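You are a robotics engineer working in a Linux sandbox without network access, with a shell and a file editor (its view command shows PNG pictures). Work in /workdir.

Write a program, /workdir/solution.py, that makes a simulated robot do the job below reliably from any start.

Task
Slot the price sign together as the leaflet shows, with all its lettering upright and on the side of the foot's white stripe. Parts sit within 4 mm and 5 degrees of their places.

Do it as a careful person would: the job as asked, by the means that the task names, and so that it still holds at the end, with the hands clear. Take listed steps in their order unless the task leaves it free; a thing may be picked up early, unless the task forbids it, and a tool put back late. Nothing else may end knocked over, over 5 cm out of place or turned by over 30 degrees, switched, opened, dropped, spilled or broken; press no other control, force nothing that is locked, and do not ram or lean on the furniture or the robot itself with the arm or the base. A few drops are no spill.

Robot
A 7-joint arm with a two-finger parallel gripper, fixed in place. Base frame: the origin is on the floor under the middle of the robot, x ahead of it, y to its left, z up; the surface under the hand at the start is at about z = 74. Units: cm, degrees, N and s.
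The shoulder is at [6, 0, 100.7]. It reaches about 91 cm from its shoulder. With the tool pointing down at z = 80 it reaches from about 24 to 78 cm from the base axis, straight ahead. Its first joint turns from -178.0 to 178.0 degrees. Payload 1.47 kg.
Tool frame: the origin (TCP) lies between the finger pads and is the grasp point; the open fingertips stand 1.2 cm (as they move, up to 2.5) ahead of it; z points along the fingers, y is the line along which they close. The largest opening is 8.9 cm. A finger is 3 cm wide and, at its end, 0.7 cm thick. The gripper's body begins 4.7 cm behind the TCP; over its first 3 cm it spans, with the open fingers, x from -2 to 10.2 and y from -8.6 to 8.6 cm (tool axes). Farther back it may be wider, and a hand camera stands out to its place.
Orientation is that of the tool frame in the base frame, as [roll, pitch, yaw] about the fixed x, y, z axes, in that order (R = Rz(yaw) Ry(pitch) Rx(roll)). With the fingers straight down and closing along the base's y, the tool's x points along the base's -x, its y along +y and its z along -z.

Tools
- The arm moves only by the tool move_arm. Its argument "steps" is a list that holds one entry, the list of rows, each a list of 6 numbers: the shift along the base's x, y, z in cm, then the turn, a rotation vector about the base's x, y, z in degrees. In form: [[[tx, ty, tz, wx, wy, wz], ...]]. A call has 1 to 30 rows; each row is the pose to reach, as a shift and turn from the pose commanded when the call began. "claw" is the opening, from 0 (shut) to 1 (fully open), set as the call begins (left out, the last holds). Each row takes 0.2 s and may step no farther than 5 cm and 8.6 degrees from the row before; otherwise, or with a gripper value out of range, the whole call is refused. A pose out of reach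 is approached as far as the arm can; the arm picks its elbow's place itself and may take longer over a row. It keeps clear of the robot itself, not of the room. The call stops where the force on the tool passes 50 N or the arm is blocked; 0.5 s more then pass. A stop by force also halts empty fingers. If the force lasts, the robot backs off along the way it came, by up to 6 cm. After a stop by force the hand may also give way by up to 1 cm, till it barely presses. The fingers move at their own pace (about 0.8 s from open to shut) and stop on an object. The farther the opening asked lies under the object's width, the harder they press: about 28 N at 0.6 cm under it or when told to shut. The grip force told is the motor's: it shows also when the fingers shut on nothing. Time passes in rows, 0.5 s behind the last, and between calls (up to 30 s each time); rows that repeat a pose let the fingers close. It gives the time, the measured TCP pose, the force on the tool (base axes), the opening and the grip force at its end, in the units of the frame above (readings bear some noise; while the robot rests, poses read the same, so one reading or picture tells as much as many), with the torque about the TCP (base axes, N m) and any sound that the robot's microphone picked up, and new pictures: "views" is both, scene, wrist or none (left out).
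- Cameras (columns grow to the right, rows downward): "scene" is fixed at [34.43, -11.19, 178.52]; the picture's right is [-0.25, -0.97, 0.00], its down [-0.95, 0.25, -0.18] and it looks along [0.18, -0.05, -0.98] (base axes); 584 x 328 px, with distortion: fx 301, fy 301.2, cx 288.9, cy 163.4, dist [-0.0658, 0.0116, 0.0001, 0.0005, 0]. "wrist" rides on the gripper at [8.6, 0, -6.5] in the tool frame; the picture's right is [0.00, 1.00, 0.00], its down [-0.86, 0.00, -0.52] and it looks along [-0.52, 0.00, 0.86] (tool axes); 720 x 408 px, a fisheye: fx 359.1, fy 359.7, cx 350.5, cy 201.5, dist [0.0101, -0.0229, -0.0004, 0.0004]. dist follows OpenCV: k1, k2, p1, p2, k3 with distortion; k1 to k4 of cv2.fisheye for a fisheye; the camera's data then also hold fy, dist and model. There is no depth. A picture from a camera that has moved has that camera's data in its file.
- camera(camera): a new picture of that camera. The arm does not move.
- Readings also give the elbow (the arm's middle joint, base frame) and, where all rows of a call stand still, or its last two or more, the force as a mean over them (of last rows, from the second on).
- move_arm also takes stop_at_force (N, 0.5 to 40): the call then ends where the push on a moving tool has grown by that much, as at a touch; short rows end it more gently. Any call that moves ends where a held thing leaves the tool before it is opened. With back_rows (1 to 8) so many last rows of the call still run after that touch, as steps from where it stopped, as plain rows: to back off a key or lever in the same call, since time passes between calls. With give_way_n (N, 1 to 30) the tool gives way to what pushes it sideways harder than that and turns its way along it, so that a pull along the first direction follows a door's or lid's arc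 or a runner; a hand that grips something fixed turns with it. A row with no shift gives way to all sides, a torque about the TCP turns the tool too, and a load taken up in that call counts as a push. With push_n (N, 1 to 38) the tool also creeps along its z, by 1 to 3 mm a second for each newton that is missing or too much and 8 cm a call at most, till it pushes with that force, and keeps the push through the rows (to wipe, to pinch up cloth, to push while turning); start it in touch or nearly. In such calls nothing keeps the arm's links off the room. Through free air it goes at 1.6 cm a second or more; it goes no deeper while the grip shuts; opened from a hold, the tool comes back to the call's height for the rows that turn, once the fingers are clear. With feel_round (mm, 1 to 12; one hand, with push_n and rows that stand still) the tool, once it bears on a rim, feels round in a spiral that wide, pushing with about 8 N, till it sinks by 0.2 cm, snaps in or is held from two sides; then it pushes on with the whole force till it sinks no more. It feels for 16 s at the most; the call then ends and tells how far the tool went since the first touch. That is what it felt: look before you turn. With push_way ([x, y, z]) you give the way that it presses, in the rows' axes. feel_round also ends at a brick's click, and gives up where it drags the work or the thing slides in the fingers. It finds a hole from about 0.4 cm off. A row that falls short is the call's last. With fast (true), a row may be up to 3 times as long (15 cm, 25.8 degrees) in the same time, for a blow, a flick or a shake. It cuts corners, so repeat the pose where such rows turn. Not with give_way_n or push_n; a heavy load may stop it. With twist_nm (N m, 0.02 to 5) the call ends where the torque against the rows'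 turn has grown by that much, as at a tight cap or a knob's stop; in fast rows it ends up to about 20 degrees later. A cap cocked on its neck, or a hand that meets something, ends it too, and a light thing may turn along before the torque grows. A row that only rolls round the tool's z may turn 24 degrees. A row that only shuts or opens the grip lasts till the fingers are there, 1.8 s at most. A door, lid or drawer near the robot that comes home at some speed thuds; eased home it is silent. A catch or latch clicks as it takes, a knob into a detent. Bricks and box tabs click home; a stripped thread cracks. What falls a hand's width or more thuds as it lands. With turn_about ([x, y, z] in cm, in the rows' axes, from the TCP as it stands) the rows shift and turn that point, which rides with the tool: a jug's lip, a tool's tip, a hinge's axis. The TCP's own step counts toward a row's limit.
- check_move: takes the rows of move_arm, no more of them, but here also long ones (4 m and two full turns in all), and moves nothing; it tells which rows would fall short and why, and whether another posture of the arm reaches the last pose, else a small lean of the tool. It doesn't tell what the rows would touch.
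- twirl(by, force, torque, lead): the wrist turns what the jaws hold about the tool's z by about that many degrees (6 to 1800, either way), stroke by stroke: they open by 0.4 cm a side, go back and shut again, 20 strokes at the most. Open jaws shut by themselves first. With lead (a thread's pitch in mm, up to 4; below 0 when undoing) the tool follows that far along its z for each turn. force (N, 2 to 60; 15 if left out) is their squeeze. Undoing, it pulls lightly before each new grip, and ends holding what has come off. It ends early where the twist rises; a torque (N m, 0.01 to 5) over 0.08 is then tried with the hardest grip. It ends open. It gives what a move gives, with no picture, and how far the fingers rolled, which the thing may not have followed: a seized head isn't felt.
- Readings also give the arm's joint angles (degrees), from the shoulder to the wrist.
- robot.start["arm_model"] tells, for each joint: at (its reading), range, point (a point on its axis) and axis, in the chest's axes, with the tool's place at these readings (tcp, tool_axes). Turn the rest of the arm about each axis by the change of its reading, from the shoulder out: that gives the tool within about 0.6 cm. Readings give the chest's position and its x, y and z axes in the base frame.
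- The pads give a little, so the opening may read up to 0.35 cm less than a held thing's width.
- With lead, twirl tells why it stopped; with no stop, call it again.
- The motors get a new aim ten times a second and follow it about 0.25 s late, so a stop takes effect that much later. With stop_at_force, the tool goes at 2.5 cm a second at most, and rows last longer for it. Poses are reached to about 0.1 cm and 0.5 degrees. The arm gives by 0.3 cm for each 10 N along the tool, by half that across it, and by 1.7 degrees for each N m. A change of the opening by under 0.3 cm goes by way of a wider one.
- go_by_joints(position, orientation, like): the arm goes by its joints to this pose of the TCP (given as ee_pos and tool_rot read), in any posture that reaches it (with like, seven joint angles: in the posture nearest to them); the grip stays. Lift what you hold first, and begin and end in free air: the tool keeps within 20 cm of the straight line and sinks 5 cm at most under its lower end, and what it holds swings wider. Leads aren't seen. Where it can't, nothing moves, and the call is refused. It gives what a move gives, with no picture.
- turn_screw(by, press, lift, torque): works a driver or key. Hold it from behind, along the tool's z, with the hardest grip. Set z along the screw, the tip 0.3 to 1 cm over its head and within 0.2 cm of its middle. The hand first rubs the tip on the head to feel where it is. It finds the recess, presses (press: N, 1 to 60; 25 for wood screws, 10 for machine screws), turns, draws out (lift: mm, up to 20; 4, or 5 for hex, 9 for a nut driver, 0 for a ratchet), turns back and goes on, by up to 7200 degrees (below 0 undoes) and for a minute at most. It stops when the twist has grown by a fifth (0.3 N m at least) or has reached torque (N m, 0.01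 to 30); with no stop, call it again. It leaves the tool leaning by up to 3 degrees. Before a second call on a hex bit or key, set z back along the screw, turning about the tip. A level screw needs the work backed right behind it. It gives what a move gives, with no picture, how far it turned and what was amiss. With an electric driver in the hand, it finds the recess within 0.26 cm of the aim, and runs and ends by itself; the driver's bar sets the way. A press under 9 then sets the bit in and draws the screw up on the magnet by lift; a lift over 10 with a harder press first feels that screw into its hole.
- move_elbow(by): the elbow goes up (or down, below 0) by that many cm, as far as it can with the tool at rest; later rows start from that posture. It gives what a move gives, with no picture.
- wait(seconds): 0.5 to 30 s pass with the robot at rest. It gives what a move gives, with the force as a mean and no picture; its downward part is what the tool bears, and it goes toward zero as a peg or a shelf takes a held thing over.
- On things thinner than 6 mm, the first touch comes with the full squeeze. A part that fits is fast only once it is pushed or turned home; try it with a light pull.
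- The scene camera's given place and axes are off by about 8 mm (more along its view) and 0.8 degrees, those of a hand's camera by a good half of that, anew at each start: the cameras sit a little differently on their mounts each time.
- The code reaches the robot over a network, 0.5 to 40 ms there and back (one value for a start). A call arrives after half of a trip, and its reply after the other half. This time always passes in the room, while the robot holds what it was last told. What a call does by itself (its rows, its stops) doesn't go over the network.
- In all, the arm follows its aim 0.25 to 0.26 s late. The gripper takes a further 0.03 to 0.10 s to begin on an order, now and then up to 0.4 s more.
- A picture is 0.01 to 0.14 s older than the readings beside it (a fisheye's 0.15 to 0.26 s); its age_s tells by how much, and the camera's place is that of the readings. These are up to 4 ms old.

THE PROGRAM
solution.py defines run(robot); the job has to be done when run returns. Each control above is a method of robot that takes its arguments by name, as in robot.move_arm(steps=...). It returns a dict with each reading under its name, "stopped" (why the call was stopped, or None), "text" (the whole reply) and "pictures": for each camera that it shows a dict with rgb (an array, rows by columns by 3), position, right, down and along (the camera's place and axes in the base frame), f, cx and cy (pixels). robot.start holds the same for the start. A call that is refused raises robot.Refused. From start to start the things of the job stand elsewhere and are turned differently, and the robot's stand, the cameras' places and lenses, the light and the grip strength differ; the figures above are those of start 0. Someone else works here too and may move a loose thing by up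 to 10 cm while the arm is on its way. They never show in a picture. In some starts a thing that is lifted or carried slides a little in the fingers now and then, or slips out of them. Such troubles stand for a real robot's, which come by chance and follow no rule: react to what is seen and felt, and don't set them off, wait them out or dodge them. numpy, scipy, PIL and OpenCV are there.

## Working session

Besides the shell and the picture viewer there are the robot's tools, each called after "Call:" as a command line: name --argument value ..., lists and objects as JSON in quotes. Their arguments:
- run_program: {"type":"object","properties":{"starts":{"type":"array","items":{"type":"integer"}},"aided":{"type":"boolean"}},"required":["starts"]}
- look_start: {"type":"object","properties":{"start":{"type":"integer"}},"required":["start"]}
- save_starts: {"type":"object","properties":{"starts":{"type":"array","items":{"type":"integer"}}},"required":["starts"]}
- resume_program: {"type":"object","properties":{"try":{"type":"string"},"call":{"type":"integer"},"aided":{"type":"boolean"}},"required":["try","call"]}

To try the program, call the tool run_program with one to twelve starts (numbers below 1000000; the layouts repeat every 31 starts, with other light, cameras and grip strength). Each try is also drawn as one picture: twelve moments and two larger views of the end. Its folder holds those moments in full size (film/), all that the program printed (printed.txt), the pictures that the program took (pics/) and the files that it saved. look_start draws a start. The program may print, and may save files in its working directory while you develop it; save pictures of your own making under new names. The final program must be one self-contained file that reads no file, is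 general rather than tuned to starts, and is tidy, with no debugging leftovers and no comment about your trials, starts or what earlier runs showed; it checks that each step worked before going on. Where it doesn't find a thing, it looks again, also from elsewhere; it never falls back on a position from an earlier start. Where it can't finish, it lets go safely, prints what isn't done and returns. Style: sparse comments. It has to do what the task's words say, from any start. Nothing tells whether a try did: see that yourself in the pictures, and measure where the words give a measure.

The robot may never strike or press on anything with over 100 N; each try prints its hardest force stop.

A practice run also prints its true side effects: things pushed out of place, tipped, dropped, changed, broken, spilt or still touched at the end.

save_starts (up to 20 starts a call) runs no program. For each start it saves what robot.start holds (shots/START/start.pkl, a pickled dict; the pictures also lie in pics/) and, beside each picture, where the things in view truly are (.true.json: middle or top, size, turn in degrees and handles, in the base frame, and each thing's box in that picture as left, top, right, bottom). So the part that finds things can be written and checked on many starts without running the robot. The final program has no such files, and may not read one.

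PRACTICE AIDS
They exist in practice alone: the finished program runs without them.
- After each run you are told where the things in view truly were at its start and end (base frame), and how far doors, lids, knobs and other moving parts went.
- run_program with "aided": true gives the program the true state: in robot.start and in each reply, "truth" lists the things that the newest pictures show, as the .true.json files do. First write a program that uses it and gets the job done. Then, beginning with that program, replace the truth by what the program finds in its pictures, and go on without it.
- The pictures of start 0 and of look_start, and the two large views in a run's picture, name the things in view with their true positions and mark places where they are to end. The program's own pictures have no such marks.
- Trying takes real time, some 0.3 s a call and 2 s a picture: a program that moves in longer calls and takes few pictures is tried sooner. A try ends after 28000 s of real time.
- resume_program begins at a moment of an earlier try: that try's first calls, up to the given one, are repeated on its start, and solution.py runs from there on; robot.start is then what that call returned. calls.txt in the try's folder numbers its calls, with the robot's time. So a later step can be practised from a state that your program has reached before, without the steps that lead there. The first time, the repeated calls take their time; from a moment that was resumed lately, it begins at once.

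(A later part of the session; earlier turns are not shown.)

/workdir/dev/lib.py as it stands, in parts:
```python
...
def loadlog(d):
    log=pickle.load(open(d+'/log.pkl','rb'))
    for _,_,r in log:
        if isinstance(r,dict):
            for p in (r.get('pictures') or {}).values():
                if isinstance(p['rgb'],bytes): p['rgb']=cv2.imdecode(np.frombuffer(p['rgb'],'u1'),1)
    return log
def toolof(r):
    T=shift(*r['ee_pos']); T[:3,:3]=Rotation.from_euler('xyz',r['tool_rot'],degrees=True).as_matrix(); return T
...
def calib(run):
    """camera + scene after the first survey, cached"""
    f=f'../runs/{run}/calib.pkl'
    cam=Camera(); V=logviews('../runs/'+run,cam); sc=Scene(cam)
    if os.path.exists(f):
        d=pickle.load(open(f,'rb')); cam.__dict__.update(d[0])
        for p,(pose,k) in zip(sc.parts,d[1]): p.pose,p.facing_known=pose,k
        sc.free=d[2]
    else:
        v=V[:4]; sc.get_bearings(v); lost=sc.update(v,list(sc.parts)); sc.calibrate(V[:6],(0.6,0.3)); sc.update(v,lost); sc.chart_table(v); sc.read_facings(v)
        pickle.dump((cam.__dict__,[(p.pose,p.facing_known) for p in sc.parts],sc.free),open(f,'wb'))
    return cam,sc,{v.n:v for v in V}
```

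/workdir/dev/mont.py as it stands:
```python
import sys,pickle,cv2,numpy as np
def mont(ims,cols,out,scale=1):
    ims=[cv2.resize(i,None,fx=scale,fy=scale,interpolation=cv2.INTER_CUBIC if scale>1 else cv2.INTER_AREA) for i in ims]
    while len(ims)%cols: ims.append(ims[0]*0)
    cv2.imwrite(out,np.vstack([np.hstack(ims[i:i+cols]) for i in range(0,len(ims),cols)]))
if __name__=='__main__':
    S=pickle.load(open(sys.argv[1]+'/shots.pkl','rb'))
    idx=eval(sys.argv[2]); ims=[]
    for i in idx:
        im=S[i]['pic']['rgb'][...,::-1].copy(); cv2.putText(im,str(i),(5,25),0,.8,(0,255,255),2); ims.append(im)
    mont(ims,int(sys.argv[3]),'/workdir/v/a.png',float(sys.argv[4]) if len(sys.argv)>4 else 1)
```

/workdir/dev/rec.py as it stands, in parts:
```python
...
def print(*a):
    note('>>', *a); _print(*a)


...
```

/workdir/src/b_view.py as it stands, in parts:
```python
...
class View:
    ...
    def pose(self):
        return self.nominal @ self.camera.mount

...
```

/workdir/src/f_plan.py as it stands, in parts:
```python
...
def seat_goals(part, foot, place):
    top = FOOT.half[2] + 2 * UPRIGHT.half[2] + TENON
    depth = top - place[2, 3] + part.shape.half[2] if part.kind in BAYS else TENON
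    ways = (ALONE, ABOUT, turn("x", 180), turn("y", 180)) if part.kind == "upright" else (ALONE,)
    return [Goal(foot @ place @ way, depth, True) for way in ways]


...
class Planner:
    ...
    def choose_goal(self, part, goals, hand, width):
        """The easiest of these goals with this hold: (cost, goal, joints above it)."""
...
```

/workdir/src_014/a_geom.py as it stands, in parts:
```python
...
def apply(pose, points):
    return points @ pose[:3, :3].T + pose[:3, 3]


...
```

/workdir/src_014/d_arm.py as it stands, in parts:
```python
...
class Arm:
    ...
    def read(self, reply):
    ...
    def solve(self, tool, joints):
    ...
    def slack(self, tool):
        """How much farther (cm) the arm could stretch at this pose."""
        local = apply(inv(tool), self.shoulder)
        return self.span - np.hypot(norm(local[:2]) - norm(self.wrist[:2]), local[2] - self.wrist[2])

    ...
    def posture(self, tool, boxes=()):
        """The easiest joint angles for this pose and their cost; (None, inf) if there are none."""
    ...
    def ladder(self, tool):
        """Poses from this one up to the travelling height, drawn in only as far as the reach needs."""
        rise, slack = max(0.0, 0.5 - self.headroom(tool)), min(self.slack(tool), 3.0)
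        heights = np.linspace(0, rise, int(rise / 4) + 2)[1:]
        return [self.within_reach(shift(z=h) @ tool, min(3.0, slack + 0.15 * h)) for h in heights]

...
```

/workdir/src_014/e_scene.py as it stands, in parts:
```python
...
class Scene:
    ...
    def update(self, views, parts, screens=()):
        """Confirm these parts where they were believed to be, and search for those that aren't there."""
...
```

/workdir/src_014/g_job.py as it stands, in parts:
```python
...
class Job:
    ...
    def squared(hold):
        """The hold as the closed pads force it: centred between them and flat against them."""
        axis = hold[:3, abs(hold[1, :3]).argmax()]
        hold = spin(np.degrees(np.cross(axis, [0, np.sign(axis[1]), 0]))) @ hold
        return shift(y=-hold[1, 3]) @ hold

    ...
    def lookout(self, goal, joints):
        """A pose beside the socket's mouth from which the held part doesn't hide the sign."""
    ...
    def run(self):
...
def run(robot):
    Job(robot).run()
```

```bash
cd /workdir/dev && cat > rp.py <<'EOF'
from lib import *
class Diverged(Exception): pass
class Replay:
    class Refused(Exception): pass
    def __init__(s,run,upto=10**9):
        s.L=loadlog('../runs/'+run); s.start=s.L[0][2]; s.n=0; s.upto=upto; s.log=s.L[:1]
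    def __getattr__(s,name):
        def call(**kw):
            if s.n+1>=len(s.L) or s.n>=s.upto: raise Diverged('end at %d'%s.n)
            nm,k,r=s.L[s.n+1]
            if nm!=name or ('views' in k)!=('views' in kw): raise Diverged('at %d: logged %s, asked %s'%(s.n+1,nm,name))
            s.n+=1
            if isinstance(r,str): raise s.Refused(r)
            return r
        return call
def replay(run,upto=10**9,quiet=True):
    import lib
    old=lib.note
    if quiet: lib.note=lambda *a:None
    R=Replay(run,upto); job=Job(R)
    try: job.run()
    except Diverged as e: print('diverged',e)
    lib.note=old
    return job,R
EOF
cat > r2.py <<'EOF'
from rp import *
# posture at goal, lookout and ladder for the third upright of 015_start3
cam,sc,V=calib('015_start3'); L=loadlog('../runs/015_start3')
R=Replay('015_start3'); job=Job(R); job.camera.__dict__.update(cam.__dict__); job.scene=job.planner.scene=sc; sc.camera=job.camera
arm=job.arm; arm.read(L[79][2]); arm.aim=arm.tool
part=min(sc.uprights,key=lambda p:norm(p.pose[:3,3]-arm.tool[:3,3])); job.held=part; job.hold=job.squared(inv(toolof(L[78][2]))@part.pose); part.pose=None; job.width=2.4; arm.load=apply(job.hold,part.shape.corners)
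c,goal,j=job.planner.choose_goal(part,seat_goals(part,sc.foot.pose,job.steps[2][1]),inv(job.hold),2.4); print(c,j,arm.range.T)
t=job.lookout(goal,j)
for p in [t]+arm.ladder(t):
    j2=arm.solve(p,j); print(p[:3,3],arm.slack(p),j2, arm.posture(p)); j=j if j2 is None else j2
EOF
python3 r2.py
```

```text
0.8483211516305205 [-64.43  29.17  64.84 136.8   44.75 -24.22 117.39] [[-175. -116. -175.   -3. -175.  -95. -175.]
 [ 175.  118.  175.  181.  175.  178.  175.]]
[53.42 -9.16 89.43] 39.10464429392822 [-101.03   22.69   97.35  154.01   39.47  -22.43  124.79] (array([ -8.33,  -1.33,   3.11, 138.69, 124.44,   4.02,  52.28]), np.float64(1.111585960590138))
[53.42 -9.16 92.67] 38.76898154529748 [-122.36   17.54  119.46  152.55   46.47  -13.76  122.72] (array([ -6.95,  -6.61,   3.82, 142.09, 102.24,   2.16,  76.26]), np.float64(0.929534799294662))
[53.42 -9.16 95.91] 38.047497868107826 [-157.79   14.79  154.02  150.56   51.87   -3.62  121.95] (array([ -9.92, -12.31,   6.37, 146.42,  75.83,   3.24, 102.97]), np.float64(0.9256369373571103))
[53.42 -9.16 99.15] 36.96924451221574 None (array([-17.85, -17.58,  11.56, 147.79,  57.5 ,   8.11, 120.83]), np.float64(1.3146257213727162))
[ 53.42  -9.16 102.4 ] 35.5729560425649 None (array([-23.2 , -21.83,  14.28, 146.55,  47.72,  13.97, 130.28]), np.float64(1.8413985428301038))
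[ 53.42  -9.16 105.64] 33.90115504129341 None (array([-26.55, -25.04,  15.34, 143.98,  41.65,  19.79, 136.15]), np.float64(2.217288499601045))
```

```bash
cd /workdir && cat build.sh && wc -l src/*.py && cat src/a_geom.py src/b_view.py
```

```text
cd /workdir; cat src/[a-y]*.py dev/rec.py > solution.py; python3 -m py_compile solution.py; rm -rf __pycache__
  112 src/a_geom.py
  227 src/b_view.py
   72 src/c_search.py
  230 src/d_arm.py
  147 src/e_scene.py
  159 src/f_plan.py
  413 src/g_job.py
 1360 total
"""Slot the price sign together: uprights, then blue, red and yellow slats, then the header.

Parts are found with the wrist camera by fitting their edges. Poses are 4x4 matrices in cm.
A part's x runs along the sign, its z is up and its lettering (or stripe) faces its -y.
"""
import itertools
from collections import namedtuple

import cv2
import numpy as np
from numpy.linalg import inv, norm
from scipy.spatial.transform import Rotation


class Trouble(Exception):
    """A step did not work out."""


def shift(x=0.0, y=0.0, z=0.0):
    pose = np.eye(4)
    pose[:3, 3] = x, y, z
    return pose


def spin(vector):
    pose = np.eye(4)
    pose[:3, :3] = Rotation.from_rotvec(vector, degrees=True).as_matrix()
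    return pose


def turn(axis, degrees):
    return spin(np.eye(3)["xyz".index(axis)] * degrees)


def apply(pose, points):
    return points @ pose[:3, :3].T + pose[:3, 3]


def placed(pose, position):
    pose = pose.copy()
    pose[:3, 3] = position
    return pose


def turn_between(a, b):
    return Rotation.from_matrix(b[:3, :3] @ a[:3, :3].T).as_rotvec(degrees=True)


def apart(a, b):
    return norm(a[:3, 3] - b[:3, 3]), norm(turn_between(a, b))


def heading_of(vector):
    return np.degrees(np.arctan2(vector[1], vector[0]))


def grid(*axes):
    return np.stack(np.meshgrid(*axes, indexing="ij"), -1).reshape(-1, len(axes))


class Shape:
    """A box, perhaps with a chamfered tenon at each end, and sample points along its edges."""

    def __init__(self, colour, half, step, tenon=None):
        self.colour, self.half = colour, np.array(half)
        self.boxes = [self.half]
        self.edges = self.box_edges(self.half, step)
        if tenon:
            stem, tip = np.array(tenon) - [0, 0, 0.3], np.array(tenon) - [0.17, 0.17, 0]
            self.boxes += [stem, tip]
            body, stem, tip = self.edges, self.box_edges(stem, step), self.box_edges(tip, step / 1.5)
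            self.edges = np.vstack([body[(body[:, 1, 1] == 0) | (abs(body[:, 0, 1]) > 0.65)],
                                    stem[(stem[:, 1, 2] == 1) & (abs(stem[:, 0, 2]) > half[2] + 0.1)],
                                    tip[tip[:, 1, 2] == 0]])
        self.corners = np.vstack([grid(*[(-h, h) for h in box]) for box in self.boxes])

    @staticmethod
    def box_edges(half, step):
        """Rows of point, direction and the normals of the two faces that meet there."""
        samples = []
        for axis, a, b in itertools.product(range(3), (-1, 1), (-1, 1)):
            along, one, two = np.roll(np.eye(3), -axis, 0)
            for s in np.linspace(0.15 - half[axis], half[axis] - 0.15, max(4, int(2 * half[axis] / step))):
                samples.append([along * s + (one * a + two * b) * half, along, one * a, two * b])
        return np.array(samples)


FOOT = Shape("wood", (14.5, 4.5, 1.4), 0.5)
UPRIGHT = Shape("wood", (1.2, 1.1, 7.0), 0.25, tenon=(0.6, 0.8, 8.9))
HEADER = Shape("wood", (14.0, 1.5, 2.25), 0.4)
SLAT_HALVES = {"name": (7.05, 0.4, 2.3), "price": (3.05, 0.4, 2.3)}
RESTS = {"name": Shape("wood", (6.45, 7.2, 0.8), 0.3), "price": Shape("wood", (2.45, 7.2, 0.8), 0.3)}
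SLOT_PITCH, SLOT_FLOOR = 5.5, 0.6
MORTISES = (4.0, 11.5, -11.5)
BAYS = {"name": -3.75, "price": 7.75}
ROWS = ("blue", "red", "yellow")
TENON = 1.9
TABLE = 74.0
ALONE, DOWN, ABOUT = np.eye(4), turn("y", 180), turn("z", 180)
EYE = shift(8.6, 0.0, -6.5) @ turn("y", -31)


def finger_reach(opening):
    return 1.2 + 1.3 * np.sqrt(max(0.0, 1 - (opening / 8.9) ** 2))


def finger_boxes(tool, opening):
    tip, boxes = finger_reach(opening), []
    for side in (-1, 1):
        boxes.append((tool @ shift(0, side * (opening / 2 + 0.6), tip / 2 - 1.4), (1.65, 0.6, tip / 2 + 1.6)))
        boxes.append((tool @ shift(0, side * (opening / 2 + 1.7), -3.9), (1.9, 1.6, 3.1)))
    return boxes + [(tool @ shift(0, 0, -7.2), (2.4, 8.0, 2.8))]


class Camera:
    """What is learnt about the wrist camera and the table: mount error, colour cast, height."""

    def __init__(self):
        self.offset, self.mount = None, np.eye(4)
        self.table = TABLE
        self.cast = None
        self.back = np.full(len(AREA_Y), 78.0)


class View:
    def __init__(self, camera, picture, tool, opening):
        self.camera, self.tool, self.opening = camera, tool, opening
        self.rgb = picture["rgb"].astype(np.float32)
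        if camera.offset is None:
            camera.offset = apply(inv(tool), picture["position"])
        self.nominal = shift(*apply(tool, camera.offset))
        axes = np.array([picture["right"], picture["down"], picture["along"]]).T
        self.nominal[:3, :3] = Rotation.from_matrix(axes).as_matrix()
        self.focal = np.array([picture["f"], picture["fy"]])
        self.middle = np.array([picture["cx"], picture["cy"]])
        self.distortion = np.r_[picture["dist"][3::-1], 1.0]
        self.maps = {}

    @property
    def pose(self):
        return self.nominal @ self.camera.mount

    def project(self, points):
        local = apply(inv(self.pose), points)
        radius = np.hypot(local[..., 0], local[..., 1]) + 1e-9
        angle = np.arctan2(radius, local[..., 2])
        bent = angle * np.polyval(self.distortion, np.minimum(angle, 1.3) ** 2)
        return local[..., :2] * (bent / radius)[..., None] * self.focal + self.middle

    def slope(self, points, normals):
        """Pixels that an edge moves along its normal for each cm that its point moves."""
        moved = self.project(points[:, None] + np.eye(3) * 0.01) - self.project(points)[:, None]
        return (moved * normals[:, None]).sum(2) / 0.01

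    def sees(self, points, boxes=()):
        pixels = self.project(points)
        size = np.array(self.rgb.shape[1::-1])
        seen = ((pixels > 3) & (pixels < size - 4)).all(1)
        seen &= norm((pixels - self.middle) / self.focal, axis=1) < 0.97
        for pose, half in finger_boxes(self.tool, self.opening) + list(boxes):
            back = inv(pose)
            start = apply(back, points)
            ray = apply(back, self.pose[:3, 3]) - start + 1e-9
            one, two = (-np.array(half) - start) / ray, (np.array(half) - start) / ray
            enter = np.maximum(np.minimum(one, two).max(1), 0)
            leave = np.minimum(np.maximum(one, two).min(1), 1)
            seen &= (leave - enter) * norm(ray, axis=1) < 0.05
        return seen

    def tones(self):
        """Log red/green, log blue/green and log green."""
        if "tones" not in self.maps:
            red, green, blue = cv2.split(np.log(cv2.GaussianBlur(self.rgb, (0, 0), 0.8) + 5))
            self.maps["tones"] = cv2.merge([red - green, blue - green, green])
        return self.maps["tones"]

    def likeness(self, colour):
        if colour not in self.maps:
            red, blue, _ = cv2.split(self.tones() - self.camera.cast)
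            margin = {
                "wood": np.minimum.reduce([(red - 0.6 * blue - 0.15) * 5, (red - 0.13) * 6, (0.85 - red) * 3,
                                           (blue + 0.6) * 3]),
                "red": (red + 0.7 * np.minimum(blue, 0) - 0.62) * 2.5,
                "yellow": (-blue - np.maximum(red, 0.22) - 0.02) * 4,
                "blue": (blue - 0.6 * np.maximum(red, 0) - 0.21) * 3,
                "table": np.minimum(0.13 - red, 0.2 - abs(blue)) * 8,
            }[colour]
            self.maps[colour] = np.clip(0.5 + margin, 0, 1).astype(np.float32)
        return self.maps[colour]

    def sample(self, image, pixels):
        flat = pixels.reshape(-1, 2).astype(np.float32)
        padded = np.resize(flat, (len(flat) // 256 + 1, 256, 2))
        values = cv2.remap(image, padded, None, cv2.INTER_LINEAR, borderMode=cv2.BORDER_REPLICATE)
        return values.reshape(-1, *image.shape[2:])[:len(flat)].reshape(pixels.shape[:-1] + image.shape[2:])

    def colour_at(self, colour, points):
        return self.sample(self.likeness(colour), self.project(points))

    def find_edges(self, shape, pose, radius, boxes, outline):
        """Where the shape's edge samples lie in the picture: by its colour's outline, or by any contrast."""
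        edges = shape.edges @ pose[:3, :3].T
        points = edges[:, 0] + pose[:3, 3]
        sight = self.pose[:3, 3] - points
        facing = (edges[:, 2:] * sight[:, None]).sum(2) / norm(sight, axis=1)[:, None]
        keep = (facing.max(1) > 0.06) & ((facing.min(1) < 0) | (not outline))
        keep[keep] = self.sees(points[keep], list(boxes) + [(pose, box - 0.03) for box in shape.boxes])
        edges, points = edges[keep], points[keep]
        pixels = self.project(points)
        along = self.project(points + edges[:, 1] * 0.05) - pixels
        along /= norm(along, axis=1)[:, None] + 1e-9
        normals = along[:, ::-1] * [1, -1]
        outward = self.project(points + (edges[:, 2] + edges[:, 3]) * 0.05) - pixels
        normals *= np.where((normals * outward).sum(1) < 0, -1, 1)[:, None]

        steps = np.arange(-radius - 1.5, radius + 1.51, 0.5)
        line = pixels[:, None] + normals[:, None] * steps[:, None]
        image = self.likeness(shape.colour) if outline else self.rgb
        profile = sum(self.sample(image, line + along[:, None] * k) for k in (-1.5, 0, 1.5)) / 3
        if outline:
            strength = (profile[:, :-4] - profile[:, 4:]) / 0.15
        else:
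            strength = norm(profile[:, :-4] - profile[:, 4:], axis=2) / (4 + 0.04 * profile.mean((1, 2)))[:, None]
        steps, rows = steps[2:-2], np.arange(len(points))
        peak = (strength[:, 1:-1] >= strength[:, :-2]) & (strength[:, 1:-1] > strength[:, 2:])
        merit = peak * np.sqrt(np.maximum(strength[:, 1:-1], 0)) * np.exp(-0.5 * (steps[1:-1] / radius) ** 2)
        best = merit.argmax(1) + 1
        left, top, right = (strength[rows, best + k] for k in (-1, 0, 1))
        offset = steps[best] + np.clip(0.25 * (left - right) / (left - 2 * top + right - 1e-6), -0.5, 0.5)
        weight = np.clip(top / 3, 0, 1) * (top > 1) * peak[rows, best - 1]
        on_table = points[:, 2] < self.camera.table + 0.3
        return dict(view=self, points=shape.edges[keep, 0], pixels=pixels + normals * offset[:, None],
                    normals=normals, weight=weight, trust=np.where(on_table, 0.25, 1.0))


def misses(found, pose):
    view, points = found["view"], apply(pose, found["points"])
    miss = ((found["pixels"] - view.project(points)) * found["normals"]).sum(1)
    return miss, view.slope(points, found["normals"]), points


def motion_rows(slope, points, frame):
    """Change of each miss for a shift (cm) and turn (degrees) about and along the frame's axes."""
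    arm = np.cross(points - frame[:3, 3], slope)
    return np.hstack([slope @ frame[:3, :3], np.radians(arm @ frame[:3, :3])])


def nudge(change):
    return shift(*change[:3]) @ spin(change[3:])


class Fit:
    """The pose at which rigidly joined shapes best match the edges in some views.

    pieces are (shape, pose in the whole); freedom is the spread allowed for each shift and turn
    in the axes of `axes`; reach is how far (cm) an edge may lie from where it is expected.
    """

    def __init__(self, pieces, pose, views, freedom, reach, boxes=(), axes=None):
        self.pieces, self.views = pieces, views
        frame = placed(np.eye(4) if axes is None else axes, pose[:3, 3])
        freedom = np.array(freedom, float)
        prior = np.diag(1 / np.maximum(freedom, 1e-5) ** 2)
        change, self.pose = np.zeros(6), pose
        for stage in (reach, reach * 0.6, reach * 0.3, 0, 0):
            self.found = []
            for view, (shape, place) in itertools.product(views, pieces):
                others = [(self.pose @ p, box - 0.03) for s, p in pieces if p is not place for box in s.boxes]
                scale = view.focal[0] / norm((self.pose @ place)[:3, 3] - view.pose[:3, 3])
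                radius = np.clip(round(stage * scale), 3, 40) if stage else max(2, round(0.18 * scale))
                found = view.find_edges(shape, self.pose @ place, radius, others + list(boxes), stage > 0)
                found.update(points=apply(place, found["points"]), spread=radius / 3, leeway=max(1, 0.13 * scale))
                self.found.append(found)
            for _ in range(3):
                matrix, vector = prior.copy(), -prior @ change
                for found in self.found:
                    miss, slope, points = misses(found, self.pose)
                    rows = motion_rows(slope, points, placed(frame, self.pose[:3, 3]))
                    weight = found["weight"] * found["trust"] / (1 + (miss / found["spread"]) ** 2)
                    matrix += rows.T @ (rows * weight[:, None])
                    vector += rows.T @ (miss * weight)
                change += np.linalg.solve(matrix, vector)
                self.pose = frame @ nudge(change) @ inv(frame) @ pose
        self.change, self.strayed = change, norm(change[:3]) > 3 * reach + 0.3
        self.judge(boxes)

    def judge(self, boxes):
        """match: the least share, over the part's axes, of expected edges that were met. tint: colour agreement."""
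        met, expected, tints = np.zeros(3), np.zeros(3), []
        for found in self.found:
            miss, slope, _ = misses(found, self.pose)
            share = (slope @ self.pose[:3, :3]) ** 2
            share *= (found["trust"] / (share.sum(1) + 1e-9))[:, None]
            expected += share.sum(0)
            met += share[(abs(miss) < found["leeway"]) & (found["weight"] > 0)].sum(0)
        self.seen = expected.sum()
        self.match = min([met.sum() / (self.seen + 1e-9)] + list((met + 1) / (expected + 1)))
        for view, (shape, place) in itertools.product(self.views, self.pieces[:1]):
            pose = self.pose @ place
            inside = apply(pose, shape.half * grid(*[np.linspace(-0.85, 0.85, 7 if h > 2 else 2) * min(1, h / 2)
                                                     for h in shape.half]))
            tints.extend(view.colour_at(shape.colour, inside[view.sees(inside, boxes)]))
        self.tint = float(np.mean(tints)) if tints else 0.0

    @property
    def good(self):
        return self.seen > 25 and self.match > 0.5 and self.tint > 0.55 and not self.strayed

    def pixels_from(self, pose):
        """How far the edges lie, at most, from where this other pose would have them."""
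        return max(abs(misses(found, pose)[0] - misses(found, self.pose)[0]).max(initial=0) for found in self.found)

    @property
    def merit(self):
        return self.match * min(self.tint, 0.8) * min(self.seen, 300) ** 0.5


def calibrate(camera, sightings):
    """Adjust the camera's mount, the table's height and the poses of parts lying on it, all together."""
    count = 7 + 3 * len(sightings)
    prior = np.diag(1 / np.r_[0.6, 0.6, 1.0, 0.6, 0.6, 0.6, 1.0, np.full(count - 7, 50.0)] ** 2)
    for _ in range(4):
        so_far = np.r_[camera.mount[:3, 3], turn_between(np.eye(4), camera.mount), camera.table - TABLE]
        matrix, vector = prior.copy(), -prior @ np.r_[so_far, np.zeros(count - 7)]
        for i, (part, edges) in enumerate(sightings):
            for found in edges:
                miss, slope, points = misses(found, part.pose)
                rows = np.zeros((len(miss), count))
                rows[:, :6] = -motion_rows(slope, points, found["view"].pose)
                own = motion_rows(slope, points, shift(*part.pose[:3, 3]))
                rows[:, 6], rows[:, 7 + 3 * i:10 + 3 * i] = own[:, 2], own[:, [0, 1, 5]]
                weight = found["weight"] * found["trust"] / (1 + (miss / max(0.5, np.median(abs(miss)))) ** 2)
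                matrix += rows.T @ (rows * weight[:, None])
                vector += rows.T @ (miss * weight)
        change = np.linalg.solve(matrix, vector)
        camera.mount = camera.mount @ nudge(change[:6])
        camera.table += change[6]
        for (part, _), (x, y, yaw) in zip(sightings, change[7:].reshape(-1, 3)):
            part.pose = placed(turn("z", yaw) @ part.pose, part.pose[:3, 3] + [x, y, change[6]])
```

```bash
cd /workdir && cat src/c_search.py src/d_arm.py
```

```text
CELL = 0.4
AREA_X, AREA_Y = np.arange(22, 90, CELL), np.arange(-76, 40, CELL)
ON_TABLE = (3, 3, 0, 0, 0, 6)


def footprint_map(views, colour, heights, boxes=()):
    """For each table cell, how well an upright column there shows the colour in all views."""
    cells = grid(AREA_X, AREA_Y)
    total, weight = np.full(len(cells), 3e-6), np.full(len(cells), 1e-5)
    for view in views:
        columns = [np.c_[cells, np.full(len(cells), z)] for z in heights]
        trust = view.sees(columns[-1], boxes) / ((columns[-1] - view.pose[:3, 3]) ** 2).sum(1)
        total += trust * np.min([view.colour_at(colour, column) for column in columns], 0)
        weight += trust
    return (total / weight).reshape(len(AREA_X), -1).astype(np.float32)


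def blank_out(chart, boxes, margin, value):
    for pose, half in boxes:
        corners = apply(pose, grid(*[(-h - margin, h + margin) for h in half]))
        cells = np.round((corners[:, 1::-1] - [AREA_Y[0], AREA_X[0]]) / CELL).astype(np.int32)
        cv2.fillConvexPoly(chart, cv2.convexHull(cells), value)


def rectangles(chart, half, count):
    """The best places (x, y, yaw) for a rectangle on the chart, with nothing like it just around."""
    size = int((norm(half) + 2) / CELL)
    offsets = grid(*[np.arange(-size, size + 1) * CELL] * 2)
    best, yaws = np.full(chart.shape, -1.0), np.zeros(chart.shape)
    for yaw in np.arange(0, 180, 3 if max(half) > 10 else 5):
        outside = (abs(offsets @ turn("z", yaw)[:2, :2]) - half).max(1).reshape(2 * size + 1, -1)
        inner, ring = np.clip(0.5 - outside / CELL, 0, 1), (outside > 0.6) & (outside < 1.6)
        score = cv2.filter2D(chart, -1, (inner / inner.sum() - ring / ring.sum()).astype(np.float32))
        yaws[score > best] = yaw
        best = np.maximum(best, score)
    for _ in range(count):
        i, j = np.unravel_index(best.argmax(), best.shape)
        if best[i, j] < 0.2:
            return
        yield AREA_X[i], AREA_Y[j], yaws[i, j]
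        cv2.circle(best, (int(j), int(i)), int(max(2.5, max(half) / 2) / CELL), -1.0, -1)


def search(views, shape, attitude, floor, taken, count=4):
    """Fits of the shape resting in this attitude at height floor, away from the boxes already taken."""
    extent = abs(attitude[:3, :3]) @ shape.half
    top = floor + 2 * extent[2]
    chart = footprint_map(views, shape.colour, (max(floor + 0.2, top - 2.9), top - 0.2))
    blank_out(chart, [(pose, half) for pose, half in taken if pose[2, 3] + half[2] > floor + 1.2], 0.3, 0.1)
    for x, y, yaw in rectangles(chart, extent[:2], count):
        for along in (0, TENON, -TENON) if shape is UPRIGHT else (0,):
            pose = shift(x, y, floor + extent[2]) @ turn("z", yaw) @ attitude @ shift(z=along)
            fit = Fit([(shape, ALONE)], pose, views, ON_TABLE, 1.2, taken)
            yield fit
            if fit.match > 0.65:
                break


def face_marks(view, shape, pose, boxes):
    """How strongly the face on the part's -y stands out as lettered; None if this view doesn't tell."""
    width = min(6.0, shape.half[0] - 1.1)
    across, heights = np.arange(-width, width, 0.1), np.arange(-0.9, 1.2, 0.1)
    points = apply(pose, grid(across, [-shape.half[1] - 0.01], heights))
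    middle = points.mean(0)
    along, up = view.project(middle + pose[:3, [0, 2]].T) - view.project(middle)
    if (view.sees(points, list(boxes) + [(pose, shape.half)]).mean() < 0.98
            or abs(along[0] * up[1] - along[1] * up[0]) < 4.5 * max(norm(along), norm(up))):
        return None
    tone = view.sample(view.tones(), view.project(points))[:, 2].reshape(len(across), -1)
    return float(np.percentile(abs(tone - np.median(tone, 0)), 96))


def hand_points(opening):
    """Points on the hand in the tool frame, each standing for a ball: (points, radii)."""
    side, tip = opening / 2, finger_reach(opening)
    groups = [
        (grid((-1.15, 0, 1.15), (-side - 0.35, side + 0.35), np.linspace(0, tip - 0.35, 3)), 0.35),
        (grid((-0.7, 0.7), (-side - 1.0, side + 1.0), (-1.2, -2.4)), 0.9),
        (grid((-1, 1), (-side - 2.6, side + 2.6), (-4.2, -6.0)), 1.4),
        (grid((-1.7, 0, 1.7), (-3.2, 0, 3.2), (-8.6, -11, -13.5)), 2.1),
        (grid((5, 7, 9), (-1, 1), (-7.6, -9.8)), 2.0),
        (grid([0], [0], np.arange(-17, -28, -2.5)), 5.0),
    ]
    return np.vstack([p for p, _ in groups]), np.concatenate([np.full(len(p), r) for p, r in groups])


def gap_to(points, radii, boxes):
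    gap = 99.0
    for pose, half in boxes:
        beyond = abs(apply(inv(pose), points)) - half
        gap = min(gap, (norm(np.maximum(beyond, 0), axis=1) + np.minimum(beyond.max(1), 0) - radii).min())
    return gap


class Arm:
    def __init__(self, robot, camera):
        self.robot, self.camera = robot, camera
        model = robot.start["arm_model"]
        self.zero, self.range = np.array(model["at"]), np.array(model["range"])
        self.pivots, self.axes = np.array(model["point"]), np.array(model["axis"])
        self.axes /= norm(self.axes, axis=1)[:, None]
        self.chest, self.home = shift(*robot.start["chest position"]), shift(*model["tcp"])
        self.chest[:3, :3], self.home[:3, :3] = np.array(robot.start["chest axes"]).T, np.array(model["tool_axes"]).T
        self.shoulder = apply(self.chest, self.pivots[1])
        self.span = norm(self.pivots[3] - self.pivots[1]) + norm(self.pivots[5] - self.pivots[3])
        self.wrist = apply(inv(self.home), self.pivots[5])
        self.load = np.zeros((0, 3))
        self.ceiling = TABLE + 21.5
        self.read(robot.start)
        self.aim = self.tool

    def read(self, reply):
        self.tool = shift(*reply["ee_pos"])
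        self.tool[:3, :3] = Rotation.from_euler("xyz", reply["tool_rot"], degrees=True).as_matrix()
        self.joints, self.opening = np.array(reply["joint angles"]), reply["gripper_width"]
        self.force = np.array(reply.get("mean force", reply["force"]))
        self.stopped = reply["stopped"]
        if self.stopped:
            self.aim = self.tool
        return reply

    def forward(self, joints):
        rotation, origin, pivots, axes = self.chest[:3, :3], self.chest[:3, 3], [], []
        turns = Rotation.from_rotvec(self.axes * (joints - self.zero)[:, None], degrees=True).as_matrix()
        for step, pivot, axis in zip(turns, self.pivots, self.axes):
            pivots.append(rotation @ pivot + origin)
            axes.append(rotation @ axis)
            origin, rotation = origin + rotation @ (pivot - step @ pivot), rotation @ step
        pose = shift(*origin)
        pose[:3, :3] = rotation
        return pose @ self.home, np.array(pivots), np.array(axes)

    def solve(self, tool, joints):
        for _ in range(40):
            pose, pivots, axes = self.forward(joints)
            error = np.r_[tool[:3, 3] - pose[:3, 3], np.radians(turn_between(pose, tool)) * 30]
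            if norm(error) < 0.03:
                return joints
            jacobian = np.vstack([np.cross(axes, pose[:3, 3] - pivots).T, axes.T * 30])
            step = np.degrees(jacobian.T @ np.linalg.solve(jacobian @ jacobian.T + np.eye(6), error))
            joints = np.clip(joints + step * min(1, 25 / abs(step).max()), self.range[:, 0] + 8, self.range[:, 1] - 8)
        return None

    def slack(self, tool):
        """How much farther (cm) the arm could stretch at this pose."""
        local = apply(inv(tool), self.shoulder)
        return self.span - np.hypot(norm(local[:2]) - norm(self.wrist[:2]), local[2] - self.wrist[2])

    def strain(self, joints):
        middle, half = self.range.mean(1), np.ptp(self.range, axis=1) / 2
        return (2 * (((joints - middle) / half) ** 6).sum() + (joints[2] / 130) ** 2 + (joints[4] / 250) ** 2
                + 0.4 * np.exp(-(joints[5] / 18) ** 2) + max(0, -15 - joints[1]) / 8
                + max(0, joints[3] - 155) / 6 + max(0, 24 - joints[3]))

    def link_points(self, joints):
        pivots = self.forward(joints)[1]
        return np.linspace(pivots[3], pivots[5], 7), np.full(7, 6.5)

    def posture(self, tool, boxes=()):
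        """The easiest joint angles for this pose and their cost; (None, inf) if there are none."""
        best = None, np.inf
        if self.slack(tool) < 0.2:
            return best
        bearing = heading_of(tool[:3, 3] - self.shoulder)
        for swivel, roll in itertools.product((-45, 0, 45), (-110, 0, 110)):
            joints = self.solve(tool, np.array([bearing - swivel, 15, swivel, 100, 0, 65, roll]))
            if joints is not None:
                points, radii = self.link_points(joints)
                gap = min(gap_to(points, radii, boxes), (points[:, 2] - radii).min() - self.camera.table)
                cost = self.strain(joints) + abs(joints - self.joints).max() / 900 + max(0, 3 - gap)
                best = min(best, (joints, cost), key=lambda option: option[1])
        return best

    def outline(self, tool):
        points, radii = hand_points(self.opening)
        return apply(tool, np.vstack([points, self.load])), np.r_[radii, np.zeros(len(self.load))]

    def headroom(self, tool):
        points, radii = self.outline(tool)
        return (points[:, 2] - radii).min() - self.ceiling

    def depth_at_back(self, points, radii):
        """How far these balls reach into the back of the table, where the leaflet and the glasses stand."""
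        limit = np.interp(points[:, 1], AREA_Y, self.camera.back) + 0.3 * (points[:, 2] - self.camera.table)
        return (points[:, 0] + radii - limit).max()

    def within_reach(self, tool, slack):
        inward = np.r_[(self.shoulder - tool[:3, 3])[:2], 0]
        for _ in range(120):
            if self.slack(tool) >= slack:
                break
            tool = shift(*inward / norm(inward) * 0.25) @ tool
        return tool

    def ladder(self, tool):
        """Poses from this one up to the travelling height, drawn in only as far as the reach needs."""
        rise, slack = max(0.0, 0.5 - self.headroom(tool)), min(self.slack(tool), 3.0)
        heights = np.linspace(0, rise, int(rise / 4) + 2)[1:]
        return [self.within_reach(shift(z=h) @ tool, min(3.0, slack + 0.15 * h)) for h in heights]

    def send(self, rows, opening=None, look=False, **options):
        if opening is not None:
            options["claw"] = float(np.clip(opening / 8.88, 0, 1))
        if look:
            options["views"] = "wrist"
        reply = self.read(self.robot.move_arm(steps=[[[float(v) for v in row] for row in rows]], **options))
        return View(self.camera, reply["pictures"]["wrist"], self.tool, self.opening) if look else None

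    def move(self, *path, guard=None, rest=0, opening=None, look=False, pace=4.5):
        """Go straight through these poses. With a guard (N) a touch ends the move, else it is trouble."""
        poses, last = [], self.aim
        for pose in path:
            step, angle = pose[:3, 3] - last[:3, 3], turn_between(last, pose)
            count = max(1, int(np.ceil(max(norm(step) / pace, norm(angle) / 8))))
            poses += [placed(spin(angle * k / count) @ last, last[:3, 3] + step * k / count) for k in range(1, count + 1)]
            last = pose
        poses += [last] * (2 if look else rest)
        view, options = None, {"stop_at_force": guard} if guard else {}
        for first in range(0, len(poses), 30):
            rows = [np.r_[p[:3, 3] - self.aim[:3, 3], turn_between(self.aim, p)] for p in poses[first:first + 30]]
            self.aim = poses[first:first + 30][-1]
            view = self.send(rows, opening, look and first + 30 >= len(poses), **options)
            if self.stopped:
                if guard and "force" in self.stopped:
                    break
                raise Trouble("the arm was stopped: " + self.stopped)
        return view

    def feel(self, pose, guard, pace=4.5):
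        """Go to this pose; True if something is in the way. A stop counts once it recurs in the same place."""
        for attempt in range(5):
            before = self.tool
            self.move(pose, guard=guard, pace=pace)
            if not self.stopped or (attempt and apart(before, self.tool)[0] < 0.15):
                break
        return bool(self.stopped)

    def slide(self, offset, **options):
        return self.move(shift(*offset) @ self.aim, **options)

    def settle(self, target, point=(0, 0, 0), tolerance=0.06):
        """Trim the aim till this point of the tool frame is where the target pose puts it."""
        point = np.array(point, float)
        for _ in range(4):
            error, angle = apply(target, point) - apply(self.tool, point), turn_between(self.tool, target)
            if norm(angle) > 0.55:
                self.move(placed(spin(angle) @ self.aim, self.aim[:3, 3] + target[:3, 3] - self.tool[:3, 3]), rest=1)
            elif norm(error[:2]) > tolerance or abs(error[2]) > 0.12:
                self.slide(error, rest=1)
            else:
                return

    def grip(self, opening, look=False):
        return self.send([np.zeros(6)] * 2, opening, look)

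    def rise(self, opening=None):
        if self.headroom(self.aim) < 0:
            self.move(*self.ladder(self.aim), opening=opening)

    def swing(self, goal, splits=4):
        """Change the posture at travelling height, by way of raised postures where the way would sag."""
        tools = [self.forward(joints)[0] for joints in np.linspace(self.joints, goal, 13)]
        line = np.linspace(tools[0][:3, 3], tools[-1][:3, 3], 13)
        heights = [tool[2, 3] for tool in tools]
        clear = (min(map(self.headroom, tools[1:])) > -1.3 and min(heights) > min(heights[0], heights[-1]) - 3
                 and norm([tool[:3, 3] for tool in tools] - line, axis=1).max() < 14
                 and max(self.depth_at_back(*self.outline(tool)) for tool in tools[1:-1]) < 2)
        if clear or not splits:
            angles = Rotation.from_matrix(tools[-1][:3, :3]).as_euler("xyz", degrees=True)
            try:
                self.aim, before = tools[-1], self.aim
                self.read(self.robot.go_by_joints(position=tools[-1][:3, 3].tolist(), orientation=angles.tolist(),
                                                  like=goal.tolist()))
                if self.stopped:
                    raise Trouble("the arm was stopped: " + self.stopped)
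                return
            except self.robot.Refused:
                self.aim = before
                if not splits:
                    return self.move(tools[-1])
        via = tools[6]
        via = shift(z=max(0.0, line[6, 2] - via[2, 3], 1.5 - self.headroom(via))) @ via
        via = self.within_reach(shift(x=-max(0.0, self.depth_at_back(*self.outline(via)))) @ via, 4)
        middle = self.solve(via, (self.joints + goal) / 2)
        if middle is None:
            raise Trouble("the arm found no way")
        self.swing(middle, splits - 1)
        self.swing(goal, splits - 1)

    def travel(self, tool, joints=None, opening=None, look=False):
        """Up, over and down to this pose."""
        joints = self.posture(tool)[0] if joints is None else joints
        self.rise(opening)
        ladder = self.ladder(tool)
        for pose in [tool] + ladder:
            joints = joints if joints is None else self.solve(pose, joints)
        if joints is None:
            raise Trouble("a pose is out of reach")
        self.swing(joints)
        return self.move(*ladder[-2::-1], tool, opening=opening, look=look)
```

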